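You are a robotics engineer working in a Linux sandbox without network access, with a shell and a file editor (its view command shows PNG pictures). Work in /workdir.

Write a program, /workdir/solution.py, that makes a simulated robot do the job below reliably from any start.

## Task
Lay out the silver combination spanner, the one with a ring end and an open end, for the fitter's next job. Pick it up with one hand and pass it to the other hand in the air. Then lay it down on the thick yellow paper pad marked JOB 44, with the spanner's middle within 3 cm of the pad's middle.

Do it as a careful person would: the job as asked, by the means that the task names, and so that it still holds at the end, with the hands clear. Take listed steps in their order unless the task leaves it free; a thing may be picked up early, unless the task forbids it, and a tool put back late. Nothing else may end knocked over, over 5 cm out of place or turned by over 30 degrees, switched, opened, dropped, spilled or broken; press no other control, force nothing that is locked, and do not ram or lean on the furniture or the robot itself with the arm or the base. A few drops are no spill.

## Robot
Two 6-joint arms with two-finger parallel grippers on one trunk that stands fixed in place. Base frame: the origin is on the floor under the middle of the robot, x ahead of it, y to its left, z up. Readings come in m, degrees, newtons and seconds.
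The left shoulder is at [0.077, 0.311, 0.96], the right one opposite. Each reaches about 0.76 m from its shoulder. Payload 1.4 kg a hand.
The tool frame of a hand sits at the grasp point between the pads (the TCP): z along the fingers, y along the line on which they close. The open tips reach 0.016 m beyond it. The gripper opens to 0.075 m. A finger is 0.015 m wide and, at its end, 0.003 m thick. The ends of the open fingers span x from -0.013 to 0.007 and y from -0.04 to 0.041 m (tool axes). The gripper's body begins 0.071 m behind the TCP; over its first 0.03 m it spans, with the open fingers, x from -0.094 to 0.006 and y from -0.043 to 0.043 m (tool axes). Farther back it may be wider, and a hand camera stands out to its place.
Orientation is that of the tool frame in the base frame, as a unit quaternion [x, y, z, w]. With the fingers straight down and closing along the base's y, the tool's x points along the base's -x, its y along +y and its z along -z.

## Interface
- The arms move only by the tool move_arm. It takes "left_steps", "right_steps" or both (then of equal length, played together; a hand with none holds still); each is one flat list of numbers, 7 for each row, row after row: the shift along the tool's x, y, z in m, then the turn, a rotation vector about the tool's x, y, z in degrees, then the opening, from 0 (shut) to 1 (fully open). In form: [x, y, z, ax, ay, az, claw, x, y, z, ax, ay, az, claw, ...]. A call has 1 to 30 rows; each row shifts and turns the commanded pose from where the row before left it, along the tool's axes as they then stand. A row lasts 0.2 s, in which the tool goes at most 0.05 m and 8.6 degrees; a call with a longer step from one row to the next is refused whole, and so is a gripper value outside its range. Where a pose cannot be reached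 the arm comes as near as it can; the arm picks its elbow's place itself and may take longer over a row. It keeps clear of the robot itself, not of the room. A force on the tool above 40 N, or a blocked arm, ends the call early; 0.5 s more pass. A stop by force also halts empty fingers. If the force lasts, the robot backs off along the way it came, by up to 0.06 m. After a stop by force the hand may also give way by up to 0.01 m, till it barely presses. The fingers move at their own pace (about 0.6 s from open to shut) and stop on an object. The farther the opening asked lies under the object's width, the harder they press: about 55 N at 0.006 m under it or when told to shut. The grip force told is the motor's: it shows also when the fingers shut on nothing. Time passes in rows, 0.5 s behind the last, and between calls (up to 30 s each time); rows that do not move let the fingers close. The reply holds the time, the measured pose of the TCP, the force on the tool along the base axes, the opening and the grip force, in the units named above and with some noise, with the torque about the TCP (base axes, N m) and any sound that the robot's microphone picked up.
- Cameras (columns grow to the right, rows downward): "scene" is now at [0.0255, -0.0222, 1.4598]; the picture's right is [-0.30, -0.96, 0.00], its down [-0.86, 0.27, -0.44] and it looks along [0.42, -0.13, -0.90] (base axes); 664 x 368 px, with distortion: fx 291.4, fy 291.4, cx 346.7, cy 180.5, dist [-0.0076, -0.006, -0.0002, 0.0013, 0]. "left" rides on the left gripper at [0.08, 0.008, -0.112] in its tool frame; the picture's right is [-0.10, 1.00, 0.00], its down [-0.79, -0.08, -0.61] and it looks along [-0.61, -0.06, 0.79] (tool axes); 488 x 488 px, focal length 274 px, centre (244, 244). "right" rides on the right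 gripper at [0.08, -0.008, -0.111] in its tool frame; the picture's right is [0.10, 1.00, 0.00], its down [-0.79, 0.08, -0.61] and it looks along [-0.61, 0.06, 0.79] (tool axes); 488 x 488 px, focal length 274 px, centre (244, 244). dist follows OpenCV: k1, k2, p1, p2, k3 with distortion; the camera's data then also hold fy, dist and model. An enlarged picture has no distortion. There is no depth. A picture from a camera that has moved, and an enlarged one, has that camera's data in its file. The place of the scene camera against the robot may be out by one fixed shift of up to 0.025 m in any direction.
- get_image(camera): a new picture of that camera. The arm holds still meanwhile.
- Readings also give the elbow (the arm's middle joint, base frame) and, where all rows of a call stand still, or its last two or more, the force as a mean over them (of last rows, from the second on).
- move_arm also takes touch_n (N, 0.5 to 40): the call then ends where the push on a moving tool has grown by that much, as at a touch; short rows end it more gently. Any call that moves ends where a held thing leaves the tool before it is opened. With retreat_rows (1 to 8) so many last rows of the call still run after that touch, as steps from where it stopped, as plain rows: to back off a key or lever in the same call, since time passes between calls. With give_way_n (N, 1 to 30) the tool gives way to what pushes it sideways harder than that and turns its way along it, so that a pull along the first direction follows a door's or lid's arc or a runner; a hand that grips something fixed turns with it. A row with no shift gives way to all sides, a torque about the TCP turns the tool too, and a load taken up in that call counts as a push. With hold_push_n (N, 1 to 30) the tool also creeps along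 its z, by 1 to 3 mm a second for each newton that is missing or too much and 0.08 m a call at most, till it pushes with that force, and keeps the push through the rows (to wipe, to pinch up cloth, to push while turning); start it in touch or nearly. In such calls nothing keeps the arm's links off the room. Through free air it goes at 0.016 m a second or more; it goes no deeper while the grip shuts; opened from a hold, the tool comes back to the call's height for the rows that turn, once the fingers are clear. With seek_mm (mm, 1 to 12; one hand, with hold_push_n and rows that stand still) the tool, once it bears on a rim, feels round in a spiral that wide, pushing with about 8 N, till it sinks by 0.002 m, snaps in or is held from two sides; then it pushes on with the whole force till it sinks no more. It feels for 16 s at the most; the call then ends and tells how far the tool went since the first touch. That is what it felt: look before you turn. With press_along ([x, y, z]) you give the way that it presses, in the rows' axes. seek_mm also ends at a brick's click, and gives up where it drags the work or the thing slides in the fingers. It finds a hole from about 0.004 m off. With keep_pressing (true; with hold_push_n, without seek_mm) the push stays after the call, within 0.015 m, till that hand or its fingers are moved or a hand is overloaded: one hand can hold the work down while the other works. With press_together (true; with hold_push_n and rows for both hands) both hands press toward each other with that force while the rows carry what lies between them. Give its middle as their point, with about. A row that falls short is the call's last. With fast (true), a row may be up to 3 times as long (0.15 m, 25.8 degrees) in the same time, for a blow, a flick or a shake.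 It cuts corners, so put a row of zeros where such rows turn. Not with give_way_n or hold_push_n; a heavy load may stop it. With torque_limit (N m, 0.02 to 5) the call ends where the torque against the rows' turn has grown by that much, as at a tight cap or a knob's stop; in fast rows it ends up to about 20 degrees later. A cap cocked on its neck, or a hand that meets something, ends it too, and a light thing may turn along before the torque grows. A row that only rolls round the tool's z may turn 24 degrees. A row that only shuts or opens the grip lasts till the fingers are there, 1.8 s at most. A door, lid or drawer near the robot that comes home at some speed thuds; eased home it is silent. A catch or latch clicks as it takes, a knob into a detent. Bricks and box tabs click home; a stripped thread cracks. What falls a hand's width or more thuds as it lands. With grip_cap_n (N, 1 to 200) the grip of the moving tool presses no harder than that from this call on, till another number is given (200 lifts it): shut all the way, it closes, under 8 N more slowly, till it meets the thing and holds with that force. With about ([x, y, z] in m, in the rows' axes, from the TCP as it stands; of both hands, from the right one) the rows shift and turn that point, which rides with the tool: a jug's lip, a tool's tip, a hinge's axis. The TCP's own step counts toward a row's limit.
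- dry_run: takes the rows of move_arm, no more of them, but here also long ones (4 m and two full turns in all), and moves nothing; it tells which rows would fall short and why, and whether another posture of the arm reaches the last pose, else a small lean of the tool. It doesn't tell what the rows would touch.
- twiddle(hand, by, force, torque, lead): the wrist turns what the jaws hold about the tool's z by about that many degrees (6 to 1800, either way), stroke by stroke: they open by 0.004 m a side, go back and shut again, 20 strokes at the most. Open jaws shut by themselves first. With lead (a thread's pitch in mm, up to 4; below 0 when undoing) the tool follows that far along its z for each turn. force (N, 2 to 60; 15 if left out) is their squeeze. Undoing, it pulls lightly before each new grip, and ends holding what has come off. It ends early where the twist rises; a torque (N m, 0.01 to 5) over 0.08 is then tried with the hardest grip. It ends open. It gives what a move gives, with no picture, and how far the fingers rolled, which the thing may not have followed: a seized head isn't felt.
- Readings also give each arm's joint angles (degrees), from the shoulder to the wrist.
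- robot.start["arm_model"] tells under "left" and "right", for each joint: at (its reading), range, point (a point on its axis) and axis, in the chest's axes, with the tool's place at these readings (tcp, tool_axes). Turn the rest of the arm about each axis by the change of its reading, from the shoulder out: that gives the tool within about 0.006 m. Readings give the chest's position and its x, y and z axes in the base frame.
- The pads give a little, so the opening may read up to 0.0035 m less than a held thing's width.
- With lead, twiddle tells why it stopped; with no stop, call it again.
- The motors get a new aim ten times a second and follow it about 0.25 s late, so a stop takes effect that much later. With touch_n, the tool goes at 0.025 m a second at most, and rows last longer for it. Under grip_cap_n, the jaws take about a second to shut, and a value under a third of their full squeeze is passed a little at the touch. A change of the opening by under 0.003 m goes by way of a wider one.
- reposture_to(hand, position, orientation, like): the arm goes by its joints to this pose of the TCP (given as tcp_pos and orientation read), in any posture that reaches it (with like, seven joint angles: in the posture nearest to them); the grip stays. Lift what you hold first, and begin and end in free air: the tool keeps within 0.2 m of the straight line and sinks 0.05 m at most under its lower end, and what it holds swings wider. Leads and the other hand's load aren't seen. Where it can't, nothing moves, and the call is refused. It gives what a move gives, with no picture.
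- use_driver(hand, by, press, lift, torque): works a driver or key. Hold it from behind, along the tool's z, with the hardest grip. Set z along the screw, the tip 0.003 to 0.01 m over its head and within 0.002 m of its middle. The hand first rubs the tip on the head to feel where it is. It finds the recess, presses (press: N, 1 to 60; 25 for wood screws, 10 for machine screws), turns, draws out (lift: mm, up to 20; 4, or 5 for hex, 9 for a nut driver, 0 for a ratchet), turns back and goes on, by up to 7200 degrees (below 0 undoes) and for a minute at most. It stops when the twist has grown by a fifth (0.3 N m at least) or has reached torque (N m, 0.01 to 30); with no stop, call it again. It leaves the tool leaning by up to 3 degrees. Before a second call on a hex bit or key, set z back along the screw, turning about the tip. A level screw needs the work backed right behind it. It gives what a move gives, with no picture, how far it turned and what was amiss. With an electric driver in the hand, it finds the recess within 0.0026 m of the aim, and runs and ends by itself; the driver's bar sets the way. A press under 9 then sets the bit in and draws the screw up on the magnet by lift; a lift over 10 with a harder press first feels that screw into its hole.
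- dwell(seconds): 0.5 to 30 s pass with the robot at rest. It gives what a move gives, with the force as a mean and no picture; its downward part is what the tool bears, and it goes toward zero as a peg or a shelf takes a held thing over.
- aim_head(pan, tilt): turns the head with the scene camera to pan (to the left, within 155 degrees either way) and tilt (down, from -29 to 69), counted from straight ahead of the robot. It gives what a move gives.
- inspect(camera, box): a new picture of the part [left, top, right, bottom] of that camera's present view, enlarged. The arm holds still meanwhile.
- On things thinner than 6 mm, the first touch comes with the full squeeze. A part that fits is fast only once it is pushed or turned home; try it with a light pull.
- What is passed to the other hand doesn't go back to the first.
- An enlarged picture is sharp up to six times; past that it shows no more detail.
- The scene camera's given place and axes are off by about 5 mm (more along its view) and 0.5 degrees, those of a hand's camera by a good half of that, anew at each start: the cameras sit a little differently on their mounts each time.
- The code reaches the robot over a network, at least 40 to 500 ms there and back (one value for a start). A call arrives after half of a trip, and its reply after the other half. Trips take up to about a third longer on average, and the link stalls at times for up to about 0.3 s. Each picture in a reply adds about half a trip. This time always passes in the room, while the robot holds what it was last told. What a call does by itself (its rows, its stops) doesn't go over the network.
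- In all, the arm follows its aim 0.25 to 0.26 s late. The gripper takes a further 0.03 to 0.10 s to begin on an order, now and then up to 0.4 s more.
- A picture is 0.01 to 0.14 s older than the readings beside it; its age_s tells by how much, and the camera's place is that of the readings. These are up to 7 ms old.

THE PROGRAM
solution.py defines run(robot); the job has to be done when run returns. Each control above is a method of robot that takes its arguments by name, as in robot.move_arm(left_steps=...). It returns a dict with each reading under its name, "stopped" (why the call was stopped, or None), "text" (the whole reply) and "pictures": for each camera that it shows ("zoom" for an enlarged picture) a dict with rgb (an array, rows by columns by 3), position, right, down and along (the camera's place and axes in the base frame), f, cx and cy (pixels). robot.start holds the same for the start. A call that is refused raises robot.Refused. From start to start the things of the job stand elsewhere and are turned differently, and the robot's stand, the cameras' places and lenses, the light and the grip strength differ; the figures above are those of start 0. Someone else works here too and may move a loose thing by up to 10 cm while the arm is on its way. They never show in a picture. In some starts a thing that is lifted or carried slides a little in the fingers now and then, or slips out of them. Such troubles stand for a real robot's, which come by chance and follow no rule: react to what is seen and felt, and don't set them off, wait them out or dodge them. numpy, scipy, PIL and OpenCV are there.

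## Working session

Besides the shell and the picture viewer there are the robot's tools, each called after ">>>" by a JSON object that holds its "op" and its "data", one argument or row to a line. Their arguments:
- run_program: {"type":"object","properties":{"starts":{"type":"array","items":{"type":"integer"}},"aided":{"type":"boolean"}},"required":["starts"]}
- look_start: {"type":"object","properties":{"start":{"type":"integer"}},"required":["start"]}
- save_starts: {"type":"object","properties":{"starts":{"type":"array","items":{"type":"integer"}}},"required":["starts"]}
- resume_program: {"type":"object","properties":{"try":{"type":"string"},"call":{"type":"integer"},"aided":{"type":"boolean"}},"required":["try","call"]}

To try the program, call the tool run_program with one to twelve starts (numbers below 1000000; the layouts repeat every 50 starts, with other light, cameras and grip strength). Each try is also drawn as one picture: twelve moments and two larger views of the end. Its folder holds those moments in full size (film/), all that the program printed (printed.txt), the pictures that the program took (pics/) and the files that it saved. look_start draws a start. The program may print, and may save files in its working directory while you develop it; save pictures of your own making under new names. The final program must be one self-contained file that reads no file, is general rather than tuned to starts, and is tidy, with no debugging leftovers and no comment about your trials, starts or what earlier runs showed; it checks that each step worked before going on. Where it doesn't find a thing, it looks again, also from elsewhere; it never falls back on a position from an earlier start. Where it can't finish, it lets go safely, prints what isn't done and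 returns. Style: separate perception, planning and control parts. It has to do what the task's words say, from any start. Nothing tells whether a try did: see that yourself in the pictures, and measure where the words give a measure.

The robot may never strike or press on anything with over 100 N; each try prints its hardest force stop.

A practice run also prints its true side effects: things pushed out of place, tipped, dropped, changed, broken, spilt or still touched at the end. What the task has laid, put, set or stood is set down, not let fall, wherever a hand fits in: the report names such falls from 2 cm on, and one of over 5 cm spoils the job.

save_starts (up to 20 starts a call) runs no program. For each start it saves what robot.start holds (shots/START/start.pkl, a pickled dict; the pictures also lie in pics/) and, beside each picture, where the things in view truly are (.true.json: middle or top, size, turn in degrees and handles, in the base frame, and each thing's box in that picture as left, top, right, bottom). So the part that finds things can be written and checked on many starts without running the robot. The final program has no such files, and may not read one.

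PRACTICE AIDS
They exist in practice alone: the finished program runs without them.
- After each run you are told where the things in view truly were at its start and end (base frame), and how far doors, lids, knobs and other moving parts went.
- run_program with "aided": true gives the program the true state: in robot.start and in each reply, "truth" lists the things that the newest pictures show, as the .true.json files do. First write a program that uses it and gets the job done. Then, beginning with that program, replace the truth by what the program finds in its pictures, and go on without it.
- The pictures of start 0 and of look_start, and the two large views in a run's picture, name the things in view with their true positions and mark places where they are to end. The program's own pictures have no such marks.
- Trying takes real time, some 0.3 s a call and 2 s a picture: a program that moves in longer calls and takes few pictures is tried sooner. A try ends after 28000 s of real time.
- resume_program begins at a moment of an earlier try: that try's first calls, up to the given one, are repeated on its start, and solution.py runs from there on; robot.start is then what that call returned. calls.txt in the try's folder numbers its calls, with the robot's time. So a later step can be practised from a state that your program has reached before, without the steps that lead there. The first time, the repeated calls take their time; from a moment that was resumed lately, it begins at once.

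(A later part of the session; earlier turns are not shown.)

```bash
cd /workdir; cat dev/src/c_planning.py
```

```text
# ======================================================================================================
# Planning
# ======================================================================================================

FINGER_CORNER = np.array([-0.003, 0.0, 0.016])      # the fingers' lowest point when the hand leans, in tool axes
BODY_CORNERS = np.array([[-0.094, -0.043, -0.071], [-0.094, 0.043, -0.071]])
HAND_CAMERA = np.array([0.08, 0.0, -0.112])
PARKED = {"left": Pose([0.27, 0.47, 0.98], FINGERS_DOWN), "right": Pose([0.27, -0.45, 0.98], FINGERS_DOWN)}
CARRY_HEIGHT = BLOCK_TOP + 0.05
SEARCH_ABOVE, LOOK_ABOVE, TAKE_LOOK_ABOVE = 0.14, 0.085, 0.055
READY_ABOVE, HOVER_ABOVE, TOUCH_FROM = 0.032, 0.05, 0.023


class ArmModel:
    """An arm's kinematics: a turn about the vertical, three joints in an upright plane, wrist yaw and roll."""

    JOINTS = [0, 1, 3, 4, 5, 6]                     # the readings' third joint is rigid
    SQUARE = np.array([0.0, 0.0, 90.0, 90.0, 90.0, 0.0])

    def __init__(self, start, side):
        model = start["arm_model"][side]
        chest = Pose(start["chest position"], np.transpose(start["chest axes"]))
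        self.at, self.range = np.array(model["at"])[self.JOINTS], np.array(model["range"])[self.JOINTS]
        self.points = chest.at(model["point"])[self.JOINTS]
        self.axes = unit(np.array(model["axis"])[self.JOINTS] @ chest.R.T)
        self.tool = chest @ Pose(model["tcp"], Rotation.from_matrix(np.transpose(model["tool_axes"])).as_matrix())
        points, axes, tool = self.chain(self.SQUARE)
        wrist = np.r_[points[5, :2], points[4, 2]]
        self.signs = np.sign([axes[0, 2], axes[4, 0], axes[5, 2]])
        self.base, self.wrist = points[0], tool.inverse().at(wrist)
        self.shoulder, self.upper, self.fore, self.link = (
            complex(link[0], link[2]) for link in np.diff(np.vstack([points[:4], wrist]), axis=0))

    def chain(self, angles):
        """Each joint's point and axis, and the tool's pose."""
        moved, points, axes = Pose(np.zeros(3), np.eye(3)), [], []
        for point, axis, change in zip(self.points, self.axes, angles - self.at):
            points.append(moved.at(point))
            axes.append(moved.R @ axis)
            rotation = turn(axis, change)
            moved = moved @ Pose(point - rotation @ point, rotation)
        return np.array(points), np.array(axes), moved @ self.tool

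    def forward(self, angles):
        return self.chain(angles)[2]

    def inverse(self, tool):
        """The joint angles for a tool pose, limits aside, or None where the arm is too short."""
        wrist = tool.at(self.wrist) - self.base
        azimuth = np.arctan2(wrist[1], wrist[0])
        cos, sin = np.cos(azimuth), np.sin(azimuth)
        hand = np.array([[cos, sin, 0], [-sin, cos, 0], [0, 0, 1]]) @ tool.R @ FINGERS_DOWN
        pitch, roll = np.arctan2(hand[0, 2], hand[2, 2]), np.arctan2(hand[1, 0], hand[1, 1])
        yaw = -np.arcsin(np.clip(hand[1, 2], -1, 1))
        span = complex(np.hypot(*wrist[:2]), wrist[2]) - self.shoulder - self.link * np.exp(-1j * pitch)
        upper, fore = abs(self.upper), abs(self.fore)
        bend = (abs(span) ** 2 - upper ** 2 - fore ** 2) / (2 * upper * fore)
        if abs(bend) > 1:
            return None
        bend = np.arccos(bend)
        lift = np.angle(self.upper) - np.angle(span / (upper + fore * np.exp(-1j * bend)))
        elbow = bend + np.angle(self.fore / self.upper)
        return self.SQUARE + np.degrees([self.signs[0] * azimuth, lift, elbow, pitch - lift - elbow,
                                         self.signs[1] * yaw, self.signs[2] * roll])

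    def strain(self, *tools):
        """How awkward the worst of these poses is: 0 if easy, infinite at a joint's limit or a straight elbow."""
        worst = 0.0
        for tool in tools:
            angles = self.inverse(tool)
            if angles is None:
                return np.inf
            margin = np.minimum(angles - self.range[:, 0], self.range[:, 1] - angles).min()
            if margin < 2 or angles[2] < 22:
                return np.inf
            worst = max(worst, (max(8 - margin, 0) / 4) ** 2 + (max(40 - angles[2], 0) / 10) ** 2)
        return worst

    def toward_shoulder(self, point):
        return unit((self.base - point) * [1, 1, 0])


class Grasp:
    """A way to hold the spanner across its width, from above.

    place: where along the spanner; facing: 1 if the hand's camera is on the side of the open end, else -1;
    pitch: how far the fingers lean that way; roll: their lean about the spanner; skew: their turn about the
    vertical; depth: how far their tips aim under the spanner's middle plane; floor: how far under the spanner
    a surface stops them, if one does.
    """

    def __init__(self, place, facing, pitch, roll=0.0, skew=0.0, depth=0.012, floor=None):
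        self.place, self.facing, self.pitch, self.roll, self.skew = place, facing, pitch, roll, skew
        self.depth, self.floor, self.resting = depth, floor, floor is not None
        self.on_end = place in (RING_AT, HEAD_AT)
        self.leaves_room = place == RING_AT and facing > 0 and pitch >= 20      # for the other hand to take over

    def width(self):
        return {RING_AT: 0.0195, HEAD_AT: 0.0285}.get(self.place, 2 * np.interp(self.place, *SHANK.T) + 0.001)

    @property
    def opening(self):
        return self.width + 0.022

    def lean(self):
        return turn(UP, self.skew) @ turn(X, self.roll) @ np.diag([self.facing, self.facing, 1.0])

    def attitude(self):
        return self.lean @ np.diag([1.0, -1.0, -1.0]) @ turn(Y, self.pitch)

    def tool(self, spanner, above=0.0):
        """The tool's pose for this grasp, or so far above it."""
        tips = self.place * X + self.lean @ [0.004 * self.on_end, 0, above - self.depth]
        return upright(spanner) @ Pose(tips - self.attitude @ FINGER_CORNER, self.attitude)

    def clears_end(self):
        """Whether the fingers' sloping backs stay off the spanner's end behind them."""
        room = self.facing * self.place + (0.069 if self.facing > 0 else 0.061)
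        sunk = max(self.floor, 0) + 0.004 if self.resting else self.depth + 0.003
        rise = sunk + (0.0045 if self.facing > 0 else 0.0027)
        return self.on_end or room > rise * np.tan(np.radians(43 + self.pitch))

    def bite(self):
        """How much of the spanner's side the higher fingertip covers while the lower one rests on the surface."""
        top = {RING_AT: 0.009, HEAD_AT: 0.0054}.get(self.place, 0.0045)
        return self.floor + top - self.width * np.sin(np.radians(np.hypot(self.roll, 4)))

    def settled(self, held):
        """The spanner's pose in the tool frame, once the fingers have centred it and turned it square to them."""
        along = held.R[:, 0] if self.on_end else unit(held.R[:, 0] * [1, 0, 1])
        face = unit(np.cross(along, Y))
        face *= np.sign(face @ held.R[:, 2])
        return Pose(held.at(self.place * X) * [1, 0, 1] - self.place * along,
                    np.column_stack([along, np.cross(face, along), face]))


def upright(spanner):
    """The spanner's frame with z upward, whichever face lies on top."""
    return spanner if spanner.R[2, 2] > 0 else Pose(spanner.p, spanner.R * [1, -1, -1])


def tilt_of(spanner):
    return np.degrees(np.arcsin(spanner.R[2, 0]))


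def steadied(spanner, least_tilt):
    """The pose without roll, and without a tilt that is small enough to be the camera's own."""
    along = spanner.R[:, 0] if abs(tilt_of(spanner)) > least_tilt else unit(spanner.R[:, 0] * [1, 1, 0])
    across = unit(np.cross(UP, along)) * np.sign(spanner.R[2, 2])
    return Pose(spanner.p, np.column_stack([along, across, np.cross(along, across)]))


def crowding(tool, opening, points):
    """A cost that grows as the gripper's outside comes close to the points, or reaches past them."""
    x, y, z = tool.inverse().at(points).T
    back = FINGER_CORNER[2] - z
    gaps = np.max([-back, x - 0.007, 0.73 * (-0.003 - x - 0.93 * np.minimum(back, 0.1)),
                   np.abs(y) - opening / 2 - 0.003 - 0.25 * back], axis=0)
    return (max(0.012 - gaps.min(initial=np.inf), 0) / 0.004) ** 2


def lowness(tool, level):
    """A cost that grows as the gripper's body comes down toward this level."""
    return (max(level + 0.02 - tool.at(BODY_CORNERS)[:, 2].min(), 0) / 0.012) ** 2


def distance_from(spanner, points):
    """The least level distance between the spanner's axis and the points."""
    along, across = ((points - spanner.p)[:, :2] @ upright(spanner).R[:2, :2]).T
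    return np.hypot(np.maximum(np.abs(along) - 0.08, 0), across).min(initial=np.inf)


def over_pad(pad, points, margin=0.0):
    return (np.abs(pad.inverse().at(points)[:, :2]) < PAD_HALF + margin).all(axis=1)


def floor_under(spanner, place, pad):
    """How far under this place of the spanner the fingertips stop: the pad may hold up the spanner, or them."""
    marks = np.linspace(-0.08, 0.08, 33)
    carried = marks[over_pad(pad, spanner.at(np.outer(marks, X)))]
    edge = min(carried, key=abs, default=None)
    lift = 0.0 if edge is None else (0.08 + place * np.sign(edge)) / (0.08 + abs(edge))
    tips = spanner.at(list(itertools.product(place + np.array([-0.006, 0.006]), (-0.018, 0, 0.018), [0])))
    return (PAD_TOP - BENCH_TOP) * lift - (PAD_TOP - BENCH_TOP + 0.001) * over_pad(pad, tips, 0.004).any()


def cheapest(options, further_cost=lambda choice: 0.0):
    """The cheapest choice among (cost, choice) pairs, or None. Further costs are reckoned only where they matter."""
    least, best = np.inf, None
    for cost, choice in sorted(options, key=lambda option: option[0]):
        if cost >= least:
            break
        cost += further_cost(choice)
        if cost < least:
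            least, best = cost, choice
    return best


def plan_pick(model, spanner, cork, pad, to_pass, failed, facing_now=0):
    """Choose a grasp on the lying spanner: by the ring if it is to be passed on, else near its middle."""
    def cork_distance(point):
        return level_distance(cork, point).min(initial=1.0)

    def options():
        for place in (RING_AT, HEAD_AT, *np.arange(-5, 6) * 0.01):
            point = spanner.at(place * X)
            raised = point[2] > BENCH_TOP + np.interp(cork_distance(spanner.p), (0, 0.06), (0.015, 0.03))
            on_cork = raised and cork_distance(point) < 0.012
            floor = 0.0 if on_cork else None if raised else floor_under(spanner, place, pad)
            base = 1.5 * sum(abs(place - grasp.place) < 0.015 for grasp in failed) + 25 * abs(place)
            base += on_cork * (11 if abs(tilt_of(spanner)) > 7 else 3)
            for facing, pitch, roll, skew in itertools.product((1, -1), (26, 20, 14, 7, 0), np.arange(-10, 11) * 2.5,
                                                               (0, -8, 8, -16, 16)):
                grasp = Grasp(place, facing, pitch, roll, skew, floor=floor)
                if not grasp.clears_end():
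                    continue
                cost = base + (26 - pitch) / (5 if to_pass else 15) + (roll / 15) ** 2 + abs(skew) / 5
                cost += (0.005 / max(grasp.bite(), 0.0006)) ** 2 if grasp.resting else 0.0
                cost += 6 * (to_pass and not grasp.leaves_room) + 4 * (facing == -facing_now)
                yield cost + 1.5 * (facing * place > 0.05), (grasp, on_cork)

    def further_cost(choice):
        grasp, on_cork = choice
        cost = model.strain(grasp.tool(spanner), grasp.tool(spanner, READY_ABOVE))
        if np.isinf(cost):
            return cost
        touching = grasp.tool(spanner, 0.008 if grasp.resting else 0.0)
        beside = cork[:0] if on_cork else cork
        return cost + lowness(touching, BLOCK_TOP) + crowding(touching, grasp.opening, beside)

    best = cheapest(options(), further_cost)
    return best and best[0]


def plan_tipping(model, spanner):
    """Two tool poses for a spanner that stands on its edge: astride its middle, and from there leaning over."""
    ways = itertools.product((1, -1), (1, -1), range(0, 33, 4), (0, -12, 12, -24, 24))
    options = ((roll / 10 + abs(skew) / 8, [Grasp(0.0, facing, 10, side * lean, skew).tool(spanner)
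                                            for lean in (roll, 32)]) for facing, side, roll, skew in ways)
    return cheapest(options, lambda tools: model.strain(*tools, tools[0].shifted(READY_ABOVE * UP)))


def plan_look(model, spanner, grasp, above):
    """A reachable pose, as like the grasp's as may be, from which the hand's camera sees the whole spanner."""
    def options():
        pitch = max(grasp.pitch, 14)
        for roll, skew in itertools.product(np.arange(-14, 15) * 2.5, (0, -8, 8)):
            over = Grasp(-grasp.facing * 0.0019 * (pitch - 16), grasp.facing, pitch, roll, grasp.skew + skew, depth=0)
            pose = over.tool(spanner, above)
            for inward in (0, 0.02, 0.04, 0.06):
                yield (((roll - grasp.roll) / 10) ** 2 + abs(skew) / 8 + inward / 0.015,
                       pose.shifted(inward * model.toward_shoulder(pose.p)))

    return cheapest(options(), model.strain)


def plan_take(spanner, giver):
    """The taking hand's grasp: as near the middle as leaves room between the two hands' cameras."""
    def options():
        for place, pitch in itertools.product(np.arange(0, 7) * 0.005, (22, 26, 30)):
            grasp = Grasp(place, -1, pitch, depth=0.01)
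            gap = (grasp.tool(spanner).at(HAND_CAMERA) - giver.at(HAND_CAMERA)) @ spanner.R[:, 0]
            if grasp.clears_end() and gap > 0.028:
                yield 30 * place + abs(pitch - 26) / 8 + (max(0.044 - gap, 0) / 0.005) ** 2, grasp

    return cheapest(options())


def plan_offer(giver_model, taker_model, held, depths, things):
    """The giving hand's pose for the pass: the spanner level over bare bench, at one of the `depths` ahead of the
    robot, with its open end toward the taker. `held` is its pose in the giver's tool frame."""
    def options():
        for x, y, yaw, roll in itertools.product(depths, np.arange(-7, 4) * 0.02, (-90, -100, -80), (0, -4, 4, -8, 8)):
            spanner = Pose([x, y, CARRY_HEIGHT], turn(UP, yaw) @ turn(X, roll))
            nearness = max(0.05 - distance_from(spanner, things), 0) / 0.04
            yield nearness + (roll / 6) ** 2 + abs(yaw + 90) / 40 + abs(y) * 3, spanner

    def strain(spanner):
        takes = [take.tool(spanner.stepped([0, 0, 0, 0, 0, astray])) for astray in (-4, 4)]
        return (giver_model.strain(spanner @ held.inverse())
                + taker_model.strain(*takes, take.tool(spanner, TAKE_LOOK_ABOVE)))

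    take = plan_take(Pose(np.zeros(3), np.eye(3)), held.inverse())
    best = take and cheapest(options(), strain)
    return best and best @ held.inverse()


def landing(spanner):
    """Where the spanner's middle comes to rest when it is let go: if rolled, it slides off the lower finger."""
    across = unit(np.cross(UP, spanner.R[:, 0]))
    return spanner.p - 0.022 * across * (upright(spanner).R[:, 2] @ across)


def plan_lay(model, held, target, obstacles, yaws, wrist_roll):
    """The tool's pose from which the spanner lands on `target` at one of the yaws, the fingertips at that height.

    Far out, the hand gains reach by rolling the spanner, tilting its free end down and stopping a little short.
    The wrist is to roll little from where it now stands.
    """
    def tool_for(way):
        roll, tilt, short, yaw = way
        middle = target + short * model.toward_shoulder(target)
        spanner = Pose(middle, turn(UP, yaw) @ turn(X, roll) @ turn(Y, tilt * np.sign(held.R[0, 0])))
        tool = spanner.shifted(middle - landing(spanner)) @ held.inverse()
        return tool.shifted(UP * (target[2] - tool.at(FINGER_CORNER + np.outer([1, -1], 0.008 * Y))[:, 2].min()))

    def further_cost(way):
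        tool = tool_for(way)
        cost = model.strain(tool, tool.shifted(TOUCH_FROM * UP))
        if np.isinf(cost):
            return cost
        cost += abs(model.inverse(tool)[5] - wrist_roll) / 50 + 4 * lowness(tool, target[2] + 0.004)
        return cost + crowding(tool, 0.03, obstacles) + max(0.022 - distance_from(tool @ held, obstacles), 0) * 500

    ways = itertools.product(np.arange(-12, 13) * 4, (0, 5, 10), (0, 0.006, 0.012, 0.018), yaws)
    best = cheapest((((way[0] / 12) ** 2 + (way[1] / 5) ** 2 + (way[2] / 0.007) ** 2, way) for way in ways),
                    further_cost)
    return best and tool_for(best)


def plan_rise(model, tool, height):
    """The pose so much higher, drawn in toward the shoulder as far as the arm's reach demands."""
    return cheapest(((inward / 0.02, tool.shifted(height * UP + inward * model.toward_shoulder(tool.p)))
                     for inward in np.arange(0, 17) * 0.005), model.strain)


def straight_path(start, end, stride):
    """Poses along the straight line, at most `stride` and 6 degrees apart."""
    step = start.step_to(end)
    count = int(max(np.linalg.norm(step[:3]) / stride, np.linalg.norm(step[3:]) / 6)) + 1
    return [start.stepped(step * share) for share in np.arange(1, count + 1) / count]


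def joint_path(model, start, first, end, stride):
    """Poses along an even turn of the joints from the angles `first`, never sagging under the straight line.

    Gives None if the end is out of reach.
    """
    last, poses = model.inverse(end), [start]
    if last is None:
        return None
    for share in np.linspace(0, 1, 11)[1:-1]:
        pose = model.forward(first + (last - first) * share)
        sag = start.p[2] + (end.p[2] - start.p[2]) * share - pose.p[2]
        poses.append(sag > 0.003 and plan_rise(model, pose, sag) or pose.shifted(max(sag, 0) * UP))
    poses.append(end)
    steps = np.array([a.step_to(b) for a, b in zip(poses, poses[1:])])
    rows = np.r_[0, np.cumsum(np.maximum(np.linalg.norm(steps[:, :3], axis=1) / stride,
                                         np.linalg.norm(steps[:, 3:], axis=1) / 6) + 1e-6)]
    marks = np.interp(np.linspace(0, rows[-1], int(rows[-1]) + 2)[1:-1], rows, np.arange(len(poses)))
    return [poses[int(mark)].stepped(steps[int(mark)] * (mark % 1)) for mark in marks] + [end]
```

```bash
cd /workdir; head -c 29000 dev/src/d_control.py
```

```text
# ======================================================================================================
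# Control
# ======================================================================================================

FULL_OPENING = 0.075
WORK_AREA = (np.array([0.58, -0.04, BENCH_TOP + 0.02]), (0.25, 0.40))       # its middle, and half its extent
AIMED_WITHIN, ACCEPTED_WITHIN = 0.021, 0.027                                # spanner's middle from the pad's
NO_POINTS = np.empty((0, 3))


class Setback(Exception):
    """A step did not work out; the job goes on from how things now stand."""


def required(plan, what):
    if plan is None:
        raise Setback(what)
    return plan


class Link:
    """The robot, with its newest readings and the poses that its arms were last told to take."""

    def __init__(self, robot):
        self.robot, self.readings = robot, robot.start
        self.commands = {}
        self.take_up_poses()

    def pose(self, side):
        return Pose(self.readings[side + "_tcp_pos"],
                    Rotation.from_quat(self.readings[side + "_orientation"]).as_matrix())

    def take_up_poses(self):
        self.commands = {side: self.pose(side) for side in PARKED}

    def call(self, name, **arguments):
        try:
            reply = getattr(self.robot, name)(**arguments)
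        except self.robot.Refused as refusal:
            raise Setback(f"{name} was refused: {refusal}") from refusal
        if "left_tcp_pos" in reply:
            self.readings = reply
        return reply

    def play(self, side, poses, openings):
        """Take one hand through the poses with these finger openings."""
        for first in range(0, len(poses), 30):
            way = [self.commands[side], *poses[first:first + 30]]
            rows = [np.r_[a.step_to(b), min(opening / FULL_OPENING, 1)]
                    for a, b, opening in zip(way, way[1:], openings[first:])]
            reply = self.call("move_arm", **{side + "_steps": np.ravel(rows).tolist()})
            self.commands[side] = way[-1]
            if reply["stopped"] or "out of reach" in reply["text"]:
                self.take_up_poses()
                raise Setback(f"the {side} arm's move ended early: {reply['stopped'] or 'out of reach'}")


class Arm:
    """One arm. While it holds the spanner, `held` is the spanner's pose in its tool frame."""

    def __init__(self, link, side):
        self.link, self.side = link, side
        self.facing = 1 if side == "left" else -1       # its camera toward the other arm, over a crosswise spanner
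        self.model = ArmModel(link.readings, side)
        self.opening = FULL_OPENING
        self.grasp = self.held = None

    @property
    def pose(self):
        return self.link.pose(self.side)

    @property
    def command(self):
        return self.link.commands[self.side]

    @property
    def width(self):
        return self.link.readings[self.side + "_grip_width"]

    @property
    def push(self):
        return self.link.readings[self.side + "_wrist_force"][2]

    @property
    def angles(self):
        return np.array(self.link.readings[self.side + "_joint angles"])[ArmModel.JOINTS]

    @property
    def spanner(self):
        return self.pose @ self.held

    def holds(self):
        return self.held is not None and self.width > 0.003

    def follow(self, poses, opening):
        self.opening = self.opening if opening is None else opening
        self.link.play(self.side, [*poses, poses[-1]], [self.opening] * (len(poses) + 1))

    def line_to(self, pose, stride=0.015, opening=None):
        self.follow(straight_path(self.command, pose, stride), opening)

    def swing_to(self, pose, stride=0.03, opening=None):
        angles = self.model.inverse(self.command)
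        path = joint_path(self.model, self.command, self.angles if angles is None else angles, pose, stride)
        self.follow(required(path, f"the {self.side} arm can't reach that far"), opening)

    def lead_to(self, pose, stride=0.008):
        """Go on to a pose nearby, commanding as far beyond it as the soft joints now trail behind."""
        lead = self.pose.step_to(self.command)
        lead *= np.repeat([min(limit / (np.linalg.norm(part) + 1e-9), 1)
                           for limit, part in ((0.016, lead[:3]), (2.5, lead[3:]))], 3)
        led = pose.stepped(lead)
        self.line_to(led if np.isfinite(self.model.strain(led)) else pose, stride)

    def settle_at(self, pose):
        """Come down to a pose in free air, and correct until the readings show the tool there."""
        way = self.command.p - pose.p
        self.line_to(pose.shifted(unit(way) * min(0.016, np.linalg.norm(way))), 0.01)
        for _ in range(4):
            self.lead_to(pose)
            if np.linalg.norm(self.pose.p - pose.p) < 0.0025:
                break

    def touch_down(self, pose):
        """Line up over a pose that lies just under a surface, then sink until the surface holds the tool back."""
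        self.swing_to(pose.shifted((TOUCH_FROM + 0.008) * UP), 0.012)
        self.lead_to(pose.shifted(TOUCH_FROM * UP))
        self.line_to(self.command.shifted((pose.p[2] - self.pose.p[2]) * UP), 0.008)
        while self.command.p[2] > max(self.pose.p[2] - 0.019, pose.p[2] - 0.02) and self.push < 5:
            self.line_to(self.command.shifted(-0.006 * UP))

    def hover_over(self, pose, height):
        self.swing_to(required(plan_rise(self.model, pose, height), f"the {self.side} arm can't hover there"), 0.015)

    def rise_to(self, level):
        """Go up until the readings show the tool near this height."""
        for shortfall in (level - self.command.p[2], 0.012):
            if self.pose.p[2] < level - 0.012:
                higher = plan_rise(self.model, self.command, max(shortfall, 0.012))
                self.line_to(required(higher, f"the {self.side} arm can't rise"), 0.012)

    def shut_on(self, width):
        """Close the fingers, slowly until they have met a thing of this width."""
        openings = [*np.arange(self.opening - 0.005, max(width - 0.006, 0.004), -0.005), 0.0, 0.0]
        self.opening = 0.0
        self.link.play(self.side, [self.command] * len(openings), openings)

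    def take_hold(self, grasp, spanner):
        self.grasp, self.held = grasp, grasp.settled(self.pose.inverse() @ upright(spanner))

    def open_by(self, gap):
        self.grasp = self.held = None
        self.follow([self.command], self.width + gap)

    def park(self):
        """Let go, rise from the bench and move out of the scene camera's way."""
        if level_distance(self.command.p, PARKED[self.side].p) < 0.03:
            return
        if self.opening == 0:
            self.open_by(0.015)
        self.rise_to(CARRY_HEIGHT + 0.025)
        self.swing_to(PARKED[self.side], opening=FULL_OPENING)

    def look(self):
        """The view from the hand's camera; it also shows whether the held spanner has slid in the fingers."""
        picture = self.link.call("get_image", camera=self.side)["pictures"][self.side]
        screens = gripper_screens(self.pose, self.width)
        if self.holds():
            tracked = track_spanner(View(picture, screens), self.spanner)
            self.held = self.pose.inverse() @ tracked if tracked else self.held
            screens.append(spanner_screen(self.spanner))
        return View(picture, screens)

    def views_round(self, place):
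        """Views from well above a place and from round about it, each with the point that it looks at."""
        for offset in ((0, 0), (0.07, 0), (-0.04, -0.12), (-0.04, 0.12), (0.06, -0.12), (0.06, 0.12)):
            spot = Pose([*(place[:2] + offset), BENCH_TOP + 0.015], turn(UP, -90 - 10 * self.facing))
            lookout = plan_look(self.model, spot, Grasp(0.0, self.facing, 26), SEARCH_ABOVE)
            if lookout:
                self.swing_to(lookout, 0.02)
                yield self.look(), spot.p


class Head:
    """The scene camera. Its place is known only roughly, so it guides the hands and compares places."""

    def __init__(self, link):
        self.link, self.pan, self.camera = link, None, None

    def look(self, centre, radius, pan=0):
        """An enlarged view that reaches `radius` to each side of a point."""
        if pan != self.pan:
            self.link.call("aim_head", pan=pan, tilt=52)
            self.pan, self.camera = pan, View(self.link.call("get_image", camera="scene")["pictures"]["scene"])
        size = np.array(self.camera.clear.shape[::-1])
        half = size / size[0] * self.camera.focal[0] * radius / ((centre - self.camera.eye) @ self.camera.axes[2])
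        middle = np.clip(self.camera.project(centre), half, size - half)
        box = np.r_[middle - half, middle + half].astype(int).tolist()
        return View(self.link.call("inspect", camera="scene", box=box)["pictures"]["zoom"])

    def survey(self):
        """Search the work area, from more than one way if need be: the spanner's pose, the pad's and the cork."""
        spanner = pad = None
        for pan in (0, 20, -20):
            view = self.look(WORK_AREA[0], 0.46, pan)
            pad = pad or whole_pad(view, *WORK_AREA)
            spanner = spanner or search_spanner(view, *WORK_AREA, lambda point: self.look(point, 0.2, self.pan))
            if spanner and pad:
                break
        return spanner, pad, find_cork(view, *WORK_AREA)


class Job:
    """Pick with the left hand, pass to the right, lay down, check. Each round starts from what the hands hold."""

    ROUNDS, PATIENCE = 40, 6                # rounds in all, and how often the same setback may come

    def __init__(self, robot):
        link = Link(robot)
        self.left, self.right, self.head = Arm(link, "left"), Arm(link, "right"), Head(link)
        self.pad, self.cork, self.pass_depths = None, NO_POINTS, None
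        self.last_place = WORK_AREA[0]
        self.failed_grasps, self.offers_left = [], 0
        self.passed = self.laid = False

    def work(self):
        setbacks = collections.Counter()
        for _ in range(self.ROUNDS):
            try:
                if self.right.holds():
                    self.release_giver()
                    self.lay_on_pad()
                elif self.left.holds() and self.offers_left:
                    self.pass_over()
                elif self.left.holds():
                    self.put_back()
                elif self.check_or_pick():
                    return True
            except (Setback, ValueError, cv2.error) as setback:
                print(f"Setback: {setback}.")
                setbacks[str(setback)] += 1
                if setbacks[str(setback)] == self.PATIENCE:
                    break
        return False

    def check_or_pick(self):
        """With both hands clear, see how things lie. True if the job is done; else pick the spanner up."""
        arm = self.right if self.passed else self.left
        if arm.held:
            self.last_place = arm.spanner.p
        self.right.park()
        self.left.park()
        view, spanner = self.survey(arm)
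        if spanner is None:
            self.tip_over(arm)
            return False
        if self.laid:
            off = level_distance(view.slide(spanner.p, self.pad.p[2] + 0.003), self.pad.p)
            print(f"The spanner's middle lies {off * 100:.1f} cm from the pad's.")
            if off < ACCEPTED_WITHIN:
                arm.park()
                return True
        if self.pass_depths is None:
            self.pass_depths = np.linspace(min(spanner.p[0], 0.55), min(spanner.p[0] - 0.07, 0.52), 4)
        self.pick(arm, self.levelled(spanner))
        return False

    def levelled(self, spanner):
        """The spanner lying level, its height judged against the pad so that the camera's own error drops out."""
        height = np.clip(spanner.p[2] - self.pad.p[2] + PAD_TOP, BENCH_TOP + 0.004, BLOCK_TOP + 0.002)
        return steadied(Pose([*spanner.p[:2], height], spanner.R), 90)

    def survey(self, arm):
        """Find the pad, the cork and the spanner, by the head or else by a hand. Gives the spanner with its view."""
        spanner, self.pad, cork = self.head.survey()
        if self.pad is None:
            self.pad = self.search_pad(WORK_AREA[0] - 0.1 * Y)
            self.right.park()
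        if spanner:
            if len(cork):
                height = self.levelled(spanner).p[2]
                self.cork = cork + (spanner.p - self.head.camera.slide(spanner.p, height)) * [1, 1, 0]
            return self.head.camera, spanner
        for view, spot in arm.views_round(self.last_place):
            spanner = search_spanner(view, spot, (0.2, 0.22), lambda point: view)
            if spanner:
                self.pad = whole_pad(view, spot, (0.2, 0.22)) or self.pad
                return view, spanner
        return None, None

    def search_pad(self, place):
        for view, spot in self.right.views_round(place):
            pad = whole_pad(view, spot, (0.25, 0.25))
            if pad:
                return pad
        raise Setback("the pad is not to be seen")

    def tip_over(self, arm):
        """The spanner lies flat nowhere. If it stands on its edge, grip it, lean it over and let it go."""
        arm.park()
        standing = required(find_standing_spanner(self.head.look(self.last_place, 0.2), self.last_place),
                            "the spanner is not to be seen")
        astride, leaning = required(plan_tipping(arm.model, self.levelled(standing).shifted(-0.008 * UP)),
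                                    f"the {arm.side} hand can't reach the spanner")
        arm.hover_over(astride, LOOK_ABOVE)
        arm.touch_down(astride)
        arm.shut_on(0.004)
        arm.line_to(leaning.shifted((arm.pose.p - astride.p) * UP))
        arm.open_by(0.04)

    def pick(self, arm, spanner):
        spanner, grasp = self.line_up(arm, spanner)
        self.laid = False
        self.failed_grasps.append(grasp)
        aim, arm.opening = grasp.tool(spanner), grasp.opening
        (arm.touch_down if grasp.resting else arm.settle_at)(aim)
        if arm.pose.p[2] > aim.p[2] + 0.02:
            raise Setback(f"the {arm.side} fingers stopped short of the spanner")
        arm.shut_on(grasp.width)
        if abs(arm.width - grasp.width) > 0.0055:
            raise Setback(f"the {arm.side} fingers did not shut on the spanner")
        arm.take_hold(grasp, spanner)
        self.offers_left = 2 if grasp.leaves_room else 0
        arm.rise_to(arm.pose.p[2] + max(CARRY_HEIGHT - spanner.p[2], 0.04))
        if not arm.holds():
            raise Setback("the spanner slipped out as it was lifted")
        self.failed_grasps.pop()

    def line_up(self, arm, spanner):
        """Look from above and again from close by. Gives the spanner's pose and the grasp that the hand is set for."""
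        def choose(facing_now=0):
            plan = plan_pick(arm.model, spanner, self.cork, self.pad, arm is self.left, self.failed_grasps, facing_now)
            return required(plan, f"the {arm.side} hand can't reach the spanner")

        grasp = choose()
        for _ in range(4):
            lookout = required(plan_look(arm.model, spanner, grasp, LOOK_ABOVE), "no place to look from")
            arm.swing_to(lookout, opening=FULL_OPENING)
            view = arm.look()
            sighting = required(find_spanner(view, spanner, shift=0.05, swing=16, rise=0.025),
                                "the spanner is no longer where it was")
            correction = (sighting.pose.p - spanner.p) * [1, 1, 0]
            cork = find_cork(view, sighting.pose.p, (0.16, 0.16))
            self.cork = cork if len(cork) > 0.75 * len(self.cork) else self.cork + correction
            self.pad = whole_pad(view, sighting.pose.p, (0.16, 0.16)) or self.pad.shifted(correction)
            spanner, facing = steadied(sighting.pose, 7), grasp.facing
            self.last_place, grasp = spanner.p, choose(facing)
            if sighting.whole and grasp.facing == facing:
                arm.swing_to(grasp.tool(spanner, READY_ABOVE), 0.015, grasp.opening)
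                spanner = required(track_spanner(arm.look(), spanner), "the spanner is not under the hand")
                within_reach = np.isfinite(arm.model.strain(grasp.tool(spanner, TOUCH_FROM)))
                return spanner, grasp if within_reach else choose(facing)
        raise Setback("the hand's camera doesn't show the whole spanner")

    def put_back(self):
        """The left hand's hold is no good for a pass: lay the spanner on its block, where the ring stands free."""
        arm = self.left
        self.right.park()
        arm.look()
        target = np.median(self.cork, axis=0) + 0.012 * Y if len(self.cork) else np.r_[0.52, 0.1, BENCH_TOP]
        tool = required(plan_lay(arm.model, arm.held, target - 0.004 * UP, NO_POINTS, (-90, -95, -100), arm.angles[5]),
                        "the block is out of reach")
        arm.hover_over(tool, HOVER_ABOVE)
        arm.touch_down(tool)
        self.let_go(arm)
        self.failed_grasps = []

    def offer(self):
        giver = self.left
        things = np.vstack([self.cork, pad_points(self.pad)])
        pose = plan_offer(giver.model, self.right.model, giver.held, self.pass_depths, things)
        giver.swing_to(required(pose, "no place to pass the spanner"), 0.015)

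    def pass_over(self):
        giver, taker = self.left, self.right
        self.offers_left -= 1
        taker.park()
        self.offer()
        peering = 52 - giver.grasp.pitch                # a pitch at which the camera sees past the giver's camera
        for attempt in range(5):
            spanner = giver.spanner
            lookout = required(plan_look(taker.model, spanner, Grasp(0.0, -1, peering), TAKE_LOOK_ABOVE),
                               "no place to look from")
            if attempt == 0:
                taker.swing_to(lookout.shifted(0.07 * taker.model.toward_shoulder(lookout.p) + 0.015 * UP))
            taker.line_to(lookout, opening=FULL_OPENING)
            sighting = required(find_spanner(taker.look(), spanner, shift=0.025, swing=16, rise=0.03),
                                "the right hand's camera doesn't show the spanner")
            if not sighting.whole:
                giver.held = giver.pose.inverse() @ spanner.shifted((sighting.pose.p - spanner.p) * [1, 1, 0])
                peering = min(peering + 3, 36)
                continue
            seen = steadied(sighting.pose, 5)
            giver.held = giver.pose.inverse() @ upright(seen)
            grasp = required(plan_take(seen, giver.pose), "the left hand leaves no room for the right")
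            if attempt < 2 and (abs(tilt_of(seen)) > 9 or taker.model.strain(grasp.tool(seen)) > 1.5):
                taker.rise_to(taker.pose.p[2] + 0.025)
                self.offer()
            elif self.take(grasp, seen):
                return
        raise Setback("the right hand got no hold on the spanner")

    def take(self, grasp, spanner):
        """Grip the offered spanner. The width that the fingers meet tells if they went too deep or not deep enough."""
        taker = self.right
        taker.line_to(grasp.tool(spanner, 0.035), opening=grasp.opening + 0.006)
        for _ in range(3):
            taker.settle_at(grasp.tool(spanner))
            taker.shut_on(grasp.width)
            excess = taker.width - grasp.width
            if -0.0035 < excess < 0.005:
                taker.take_hold(grasp, spanner)
                return True
            taker.follow([taker.command], grasp.opening + 0.006)
            taker.line_to(grasp.tool(spanner, 0.025))
            if not self.left.holds():
                raise Setback("the spanner slipped out of the left hand")
            spanner = spanner.shifted(UP * (0.005 if excess > 0 else -0.005))
        return False

    def release_giver(self):
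        giver = self.left
        if giver.opening == 0 and not self.passed:
            away = 0.01 * giver.model.toward_shoulder(giver.pose.p) - 0.04 * unit(giver.pose.R[:, 0] * [1, 1, 0])
            giver.open_by(0.02)
            self.passed, self.failed_grasps = self.right.holds(), []
            giver.line_to(giver.command.shifted(away + 0.025 * UP))
        giver.park()
        if not self.right.holds():
            raise Setback("the spanner slipped out of the right hand")

    def lay_on_pad(self):
        """Hover over the pad and look until it is where the hand is set for; touch down, look once more, let go."""
        arm = self.right
        tool = self.laying_pose()
        for _ in range(6):
            arm.hover_over(tool, HOVER_ABOVE)
            if not self.follow_pad(arm.look()):
                self.pad = whole_pad(self.head.look(WORK_AREA[0], 0.46), *WORK_AREA) or self.search_pad(self.pad.p)
                tool = self.laying_pose()
                continue
            set_for, tool = tool, self.laying_pose()
            if tool.is_near(set_for, 0.04, 25):
                arm.touch_down(tool)
                if self.follow_pad(arm.look()) and level_distance(self.pad.p, landing(arm.spanner)) < AIMED_WITHIN:
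                    self.let_go(arm)
                    self.laid = True
                    return
                arm.rise_to(tool.p[2] + HOVER_ABOVE)
        raise Setback("the spanner could not be brought over the pad")

    def follow_pad(self, view):
        """Update the pad's pose from a hand's view. False if it has gone from a place that the view shows."""
        sighting = find_pad(view, self.pad.p, (0.2, 0.2))
        if sighting and (sighting.whole or level_distance(sighting.pose.p, self.pad.p) > 0.035):
            self.pad = sighting.pose
        return bool(sighting) or view.shows(pad_points(self.pad)).mean() < 0.45

    def laying_pose(self):
        arm = self.right
        target = np.r_[self.pad.p[:2], np.clip(self.pad.p[2], PAD_TOP - 0.012, PAD_TOP + 0.012) - 0.004]
        return required(plan_lay(arm.model, arm.held, target, self.cork, np.arange(0, 360, 5), arm.angles[5]),
                        "the pad is out of reach")

    def let_go(self, arm):
        if not arm.holds():
            raise Setback("the spanner slipped out before it was down")
        self.last_place = arm.spanner.p
        arm.open_by(0.012)

    def wind_up(self):
        """Set down what a hand still holds, clear both hands and tell what is left undone."""
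        for arm in (self.right, self.left):
            try:
                if arm.holds() and not (arm is self.right and self.left.holds()):
                    arm.touch_down(arm.pose.shifted((BENCH_TOP - arm.spanner.p[2]) * UP))
                arm.park()
            except (Setback, ValueError) as setback:
                print(f"Setback: {setback}.")
        print("Not done: the spanner " + ("is not known to lie on the middle of the pad." if self.passed else
                                          "has not been passed to the other hand, nor laid on the pad."))


def run(robot):
    job = Job(robot)
    if job.work():
        print("Done: the spanner was passed from the left hand to the right and lies on the pad.")
    else:
        job.wind_up()
```

```bash
cd /workdir; tail -c +29001 dev/src/d_control.py; cat dev/build.sh
```

```text
#!/bin/bash
cd /workdir/dev/src
if [ "$1" = final ]; then cat a_geometry.py b_perception.py c_planning.py d_control.py > /workdir/solution.py
else cat a_geometry.py b_perception.py c_planning.py d_control.py z_dev.py $1 > /workdir/solution.py; fi
```

```bash
cd /workdir; cat dev/sh2.py; python3 dev/sh2.py 021_start69 45 100 | cut -c1-220
```

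```text
"""log lines between two call numbers, with the true spanner and block after each picture"""
import sys,re
run,a,b=sys.argv[1],int(sys.argv[2]),int(sys.argv[3]); n=0
for l in open('/workdir/runs/%s/out.txt'%run):
    m=re.match(r'#(\d+)',l)
    if m: n=int(m.group(1))
    if a<=n<=b and 'get_image' not in l and 'inspect' not in l and 'aim_head' not in l:
        l=re.sub(r' \([0-9.]*s\)$','',l.rstrip()); l=re.sub(r'shown.*sup','',l); l=re.sub(r' +',' ',l).replace('[ ','[').replace('. ',' ').replace('.]',']')
        l=re.sub(r'; the commanded.*','',l); l=re.sub(r'\(\w+ hand\): ','',l)
        print(l[:150])
#45 t114.4 right rows5 [0.669 -0.228 0.828] w0.0151 F [8 -2 -1] [-3 71 0 38 51 67 109]
 track_spanner None | true [0.689 -0.19 0.813] y-108 t3
 find_pad [0.706 -0.194 0.763] y-88.7 t0.6 up1.00 whole1 f1.00 l0.94 r1.00 t1.00 | true [0.706 -0.198 0.764] y-90 t0
 plan_lay [0.7 -0.192 0.762] y-110.0 t0.0 up0.96 tcp [0.684 -0.224 0.777]
#47 t117.0 right rows3 [0.681 -0.228 0.809] w0.0150 F [-0 -0 1] [-3 72 0 41 43 68 108]
#48 t118.2 right rows3 [0.682 -0.225 0.796] w0.0150 F [-8 0 1] [-2 74 0 40 43 68 108]
#49 t119.9 right rows4 [0.692 -0.222 0.791] w0.0000 F [1 0 -0] [-2 76 0 38 40 68 108] stopped in row 4 the held thing left the tool
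>>> Setback: the right arm's move ended early: stopped in row 4 the held thing left the tool
#50 t121.1 right rows2 [0.692 -0.222 0.791] w0.0150 F [1 0 0] [-2 76 0 38 40 68 108]
#51 t123.3 right rows8 [0.679 -0.223 0.853] w0.0150 F [4 -1 -2] [-2 68 0 41 47 68 108]
#52 t128.0 right rows20 [0.273 -0.45 0.979] w0.0748 F [6 -2 2] [-31 6 0 99 76 89 -30]
 find_pad [0.719 -0.191 0.781] y-90.7 t0.8 up1.00 whole1 f1.00 l0.97 r0.69 t0.96 | true [0.707 -0.198 0.764] y-90 t0
 find_spanner [0.732 -0.182 0.787] y-108.7 t-1.3 up1.00 whole1 h0.75 r0.82 s0.86 | true [0.723 -0.189 0.77 ] y-110 t0
 find_cork 448 [0.652 0.11 0.79 ]
 plan_pick place 0.072 f-1 p14 r25.0 sk0 rest1
#55 t144.9 right rows20 [0.686 -0.165 0.869] w0.0748 F [-8 -2 -1] [8 61 0 48 41 89 114]
 find_spanner [0.724 -0.187 0.767] y-108.1 t0.2 up1.00 whole1 h0.71 r0.75 s0.92 | true [0.723 -0.189 0.77 ] y-110 t0
 find_cork 0 | true [0.63 0.1 0.775] y-90 t0
 find_pad [0.708 -0.197 0.764] y-89.0 t1.5 up1.00 whole1 f1.00 l0.97 r0.73 t0.96 | true [0.707 -0.198 0.764] y-90 t0
 plan_pick place 0.050 f-1 p14 r25.0 sk0 rest1
#57 t150.9 right rows8 [0.692 -0.23 0.806] w0.0374 F [-8 2 2] [1 68 0 47 37 85 107]
 track_spanner [0.722 -0.189 0.767] y-107.5 t0.0 up1.00 | true [0.723 -0.189 0.77 ] y-110 t0
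#59 t152.8 right rows3 [0.706 -0.234 0.81 ] w0.0374 F [-9 0 1] [1 74 0 35 43 84 107]
#60 t154.2 right rows4 [0.706 -0.238 0.796] w0.0374 F [0 -0 1] [0 74 0 38 40 84 106]
#61 t155.8 right rows5 [0.716 -0.236 0.793] w0.0377 F [-8 -1 5] [0 75 0 38 36 83 106]
>>> Setback: the right fingers stopped short of the spanner.
#62 t158.4 right rows10 [0.691 -0.237 0.853] w0.0376 F [-2 -1 -3] [0 68 0 37 49 83 106]
#63 t159.7 right rows3 [0.689 -0.238 0.873] w0.0376 F [9 0 -1] [0 65 0 39 49 83 106]
#64 t164.3 right rows20 [0.273 -0.452 0.979] w0.0748 F [3 -1 1] [-31 6 0 99 75 90 -31]
 find_pad [0.713 -0.192 0.781] y-93.7 t0.9 up1.00 whole1 f1.00 l0.99 r0.70 t0.91 | true [0.701 -0.198 0.764] y-93 t0
 find_spanner [0.735 -0.18 0.787] y-107.5 t-1.4 up1.00 whole1 h0.73 r0.82 s0.82 | true [0.727 -0.187 0.77 ] y-109 t0
 find_cork 448 [0.652 0.11 0.79 ]
 plan_pick place 0.072 f-1 p20 r25.0 sk0 rest1
#67 t181.6 right rows20 [0.688 -0.179 0.871] w0.0748 F [-8 -0 -1] [5 63 0 45 42 81 110]
 find_spanner [0.727 -0.186 0.767] y-106.8 t-0.3 up1.00 whole1 h0.77 r0.77 s0.99 | true [0.727 -0.187 0.77 ] y-109 t0
 find_cork 0 | true [0.63 0.1 0.775] y-90 t0
 find_pad [0.702 -0.197 0.765] y-91.9 t0.7 up1.00 whole1 f1.00 l1.00 r0.71 t0.93 | true [0.701 -0.198 0.764] y-93 t0
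 plan_pick place 0.072 f-1 p14 r25.0 sk0 rest1
#69 t187.7 right rows8 [0.692 -0.244 0.805] w0.0507 F [-8 1 1] [-1 69 0 46 38 83 105]
 track_spanner [0.724 -0.187 0.767] y-106.8 t0.0 up1.00 | true [0.727 -0.187 0.77 ] y-109 t0
#71 t189.5 right rows3 [0.704 -0.25 0.809] w0.0507 F [-10 1 1] [-1 74 0 36 43 82 104]
#72 t190.7 right rows3 [0.702 -0.252 0.794] w0.0507 F [1 0 1] [-1 74 0 39 40 83 104]
#73 t192.1 right rows4 [0.712 -0.251 0.793] w0.0507 F [-0 0 4] [-1 74 0 39 36 83 104]
>>> Setback: the right fingers stopped short of the spanner.
#74 t194.8 right rows10 [0.689 -0.252 0.853] w0.0505 F [0 0 -2] [-1 66 0 39 48 83 104]
#75 t199.4 right rows20 [0.274 -0.451 0.979] w0.0746 F [3 -0 1] [-31 6 0 98 76 90 -30]
 find_pad [0.714 -0.191 0.781] y-93.5 t0.5 up1.00 whole1 f1.00 l1.00 r0.69 t0.91 | true [0.702 -0.198 0.764] y-93 t0
 find_spanner [0.737 -0.18 0.786] y-106.8 t-1.9 up1.00 whole1 h0.76 r0.82 s0.82 | true [0.728 -0.186 0.77 ] y-108 t0
 find_cork 448 [0.652 0.11 0.79 ]
 plan_pick place 0.072 f-1 p20 r22.5 sk-8 rest1
#78 t216.0 right rows20 [0.692 -0.179 0.87 ] w0.0746 F [-4 -1 0] [5 65 0 41 44 80 110]
 find_spanner [0.728 -0.185 0.767] y-106.6 t-0.3 up1.00 whole1 h0.75 r0.78 s0.98 | true [0.728 -0.186 0.77 ] y-108 t0
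 find_cork 0 | true [0.63 0.1 0.775] y-90 t0
 find_pad [0.703 -0.196 0.766] y-91.8 t-0.4 up1.00 whole1 f1.00 l0.99 r0.70 t0.92 | true [0.702 -0.198 0.764] y-93 t0
 plan_pick place 0.072 f-1 p14 r25.0 sk0 rest1
#80 t222.0 right rows8 [0.695 -0.244 0.81 ] w0.0508 F [-9 1 2] [-1 68 0 46 37 82 105]
 track_spanner [0.725 -0.187 0.767] y-106.5 t0.0 up1.00 | true [0.728 -0.186 0.77 ] y-108 t0
#82 t223.8 right rows3 [0.705 -0.25 0.808] w0.0508 F [-8 1 2] [-1 74 0 36 42 82 104]
#83 t225.0 right rows3 [0.705 -0.251 0.798] w0.0508 F [2 0 1] [-1 75 0 35 42 83 104]
#84 t226.6 right rows5 [0.715 -0.25 0.793] w0.0506 F [-3 -0 6] [-1 76 0 37 37 82 104]
>>> Setback: the right fingers stopped short of the spanner.
#85 t229.2 right rows10 [0.686 -0.251 0.854] w0.0508 F [-1 1 -2] [-1 66 0 40 49 82 104]
#86 t233.9 right rows20 [0.274 -0.449 0.981] w0.0746 F [1 0 -1] [-30 6 0 98 76 89 -30]
 find_pad [0.715 -0.19 0.781] y-93.8 t0.8 up1.00 whole1 f1.00 l0.99 r0.70 t0.91 | true [0.702 -0.197 0.764] y-93 t0
 find_spanner [0.737 -0.179 0.787] y-107.7 t-1.2 up1.00 whole1 h0.76 r0.80 s0.83 | true [0.728 -0.186 0.77 ] y-109 t0
 find_cork 448 [0.652 0.11 0.79 ]
 plan_pick place 0.072 f-1 p20 r25.0 sk0 rest1
#89 t251.0 right rows20 [0.694 -0.178 0.872] w0.0746 F [10 -0 -0] [5 64 0 42 43 81 111]
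 find_spanner [0.728 -0.185 0.767] y-106.8 t-0.2 up1.00 whole1 h0.77 r0.78 s0.99 | true [0.728 -0.186 0.77 ] y-109 t0
 find_cork 0 | true [0.63 0.1 0.775] y-90 t0
 find_pad [0.703 -0.195 0.766] y-92.1 t0.2 up1.00 whole1 f1.00 l0.99 r0.71 t0.94 | true [0.702 -0.197 0.764] y-93 t0
 plan_pick place 0.050 f-1 p14 r25.0 sk0 rest1
#91 t257.1 right rows7 [0.699 -0.224 0.81 ] w0.0378 F [-13 0 2] [1 70 0 42 39 84 107]
 track_spanner [0.726 -0.186 0.767] y-106.5 t0.0 up1.00 | true [0.728 -0.186 0.77 ] y-109 t0
#93 t258.9 right rows3 [0.711 -0.232 0.81 ] w0.0378 F [-4 1 1] [1 78 0 26 47 84 106]
#94 t260.3 right rows4 [0.71 -0.234 0.792] w0.0378 F [-9 0 2] [0 80 0 26 46 84 105]
#95 t261.7 right rows4 [0.718 -0.234 0.791] w0.0375 F [-3 0 5] [0 80 0 27 43 83 105]
#96 t264.1 right rows7 [0.717 -0.233 0.782] w0.0001 F [-4 0 2] [0 82 0 26 43 82 105]
>>> Setback: the right fingers did not shut on the spanner.
#97 t265.4 right rows2 [0.721 -0.234 0.786] w0.0151 F [4 2 1] [0 81 0 28 41 83 106]
#98 t268.0 right rows10 [0.69 -0.236 0.858] w0.0152 F [6 1 -1] [0 67 0 38 49 83 105]
#99 t272.6 right rows20 [0.275 -0.449 0.98 ] w0.0749 F [3 -0 1] [-30 6 0 99 76 90 -30]
 find_pad None | true [0.702 -0.194 0.764] y-94 t0
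```

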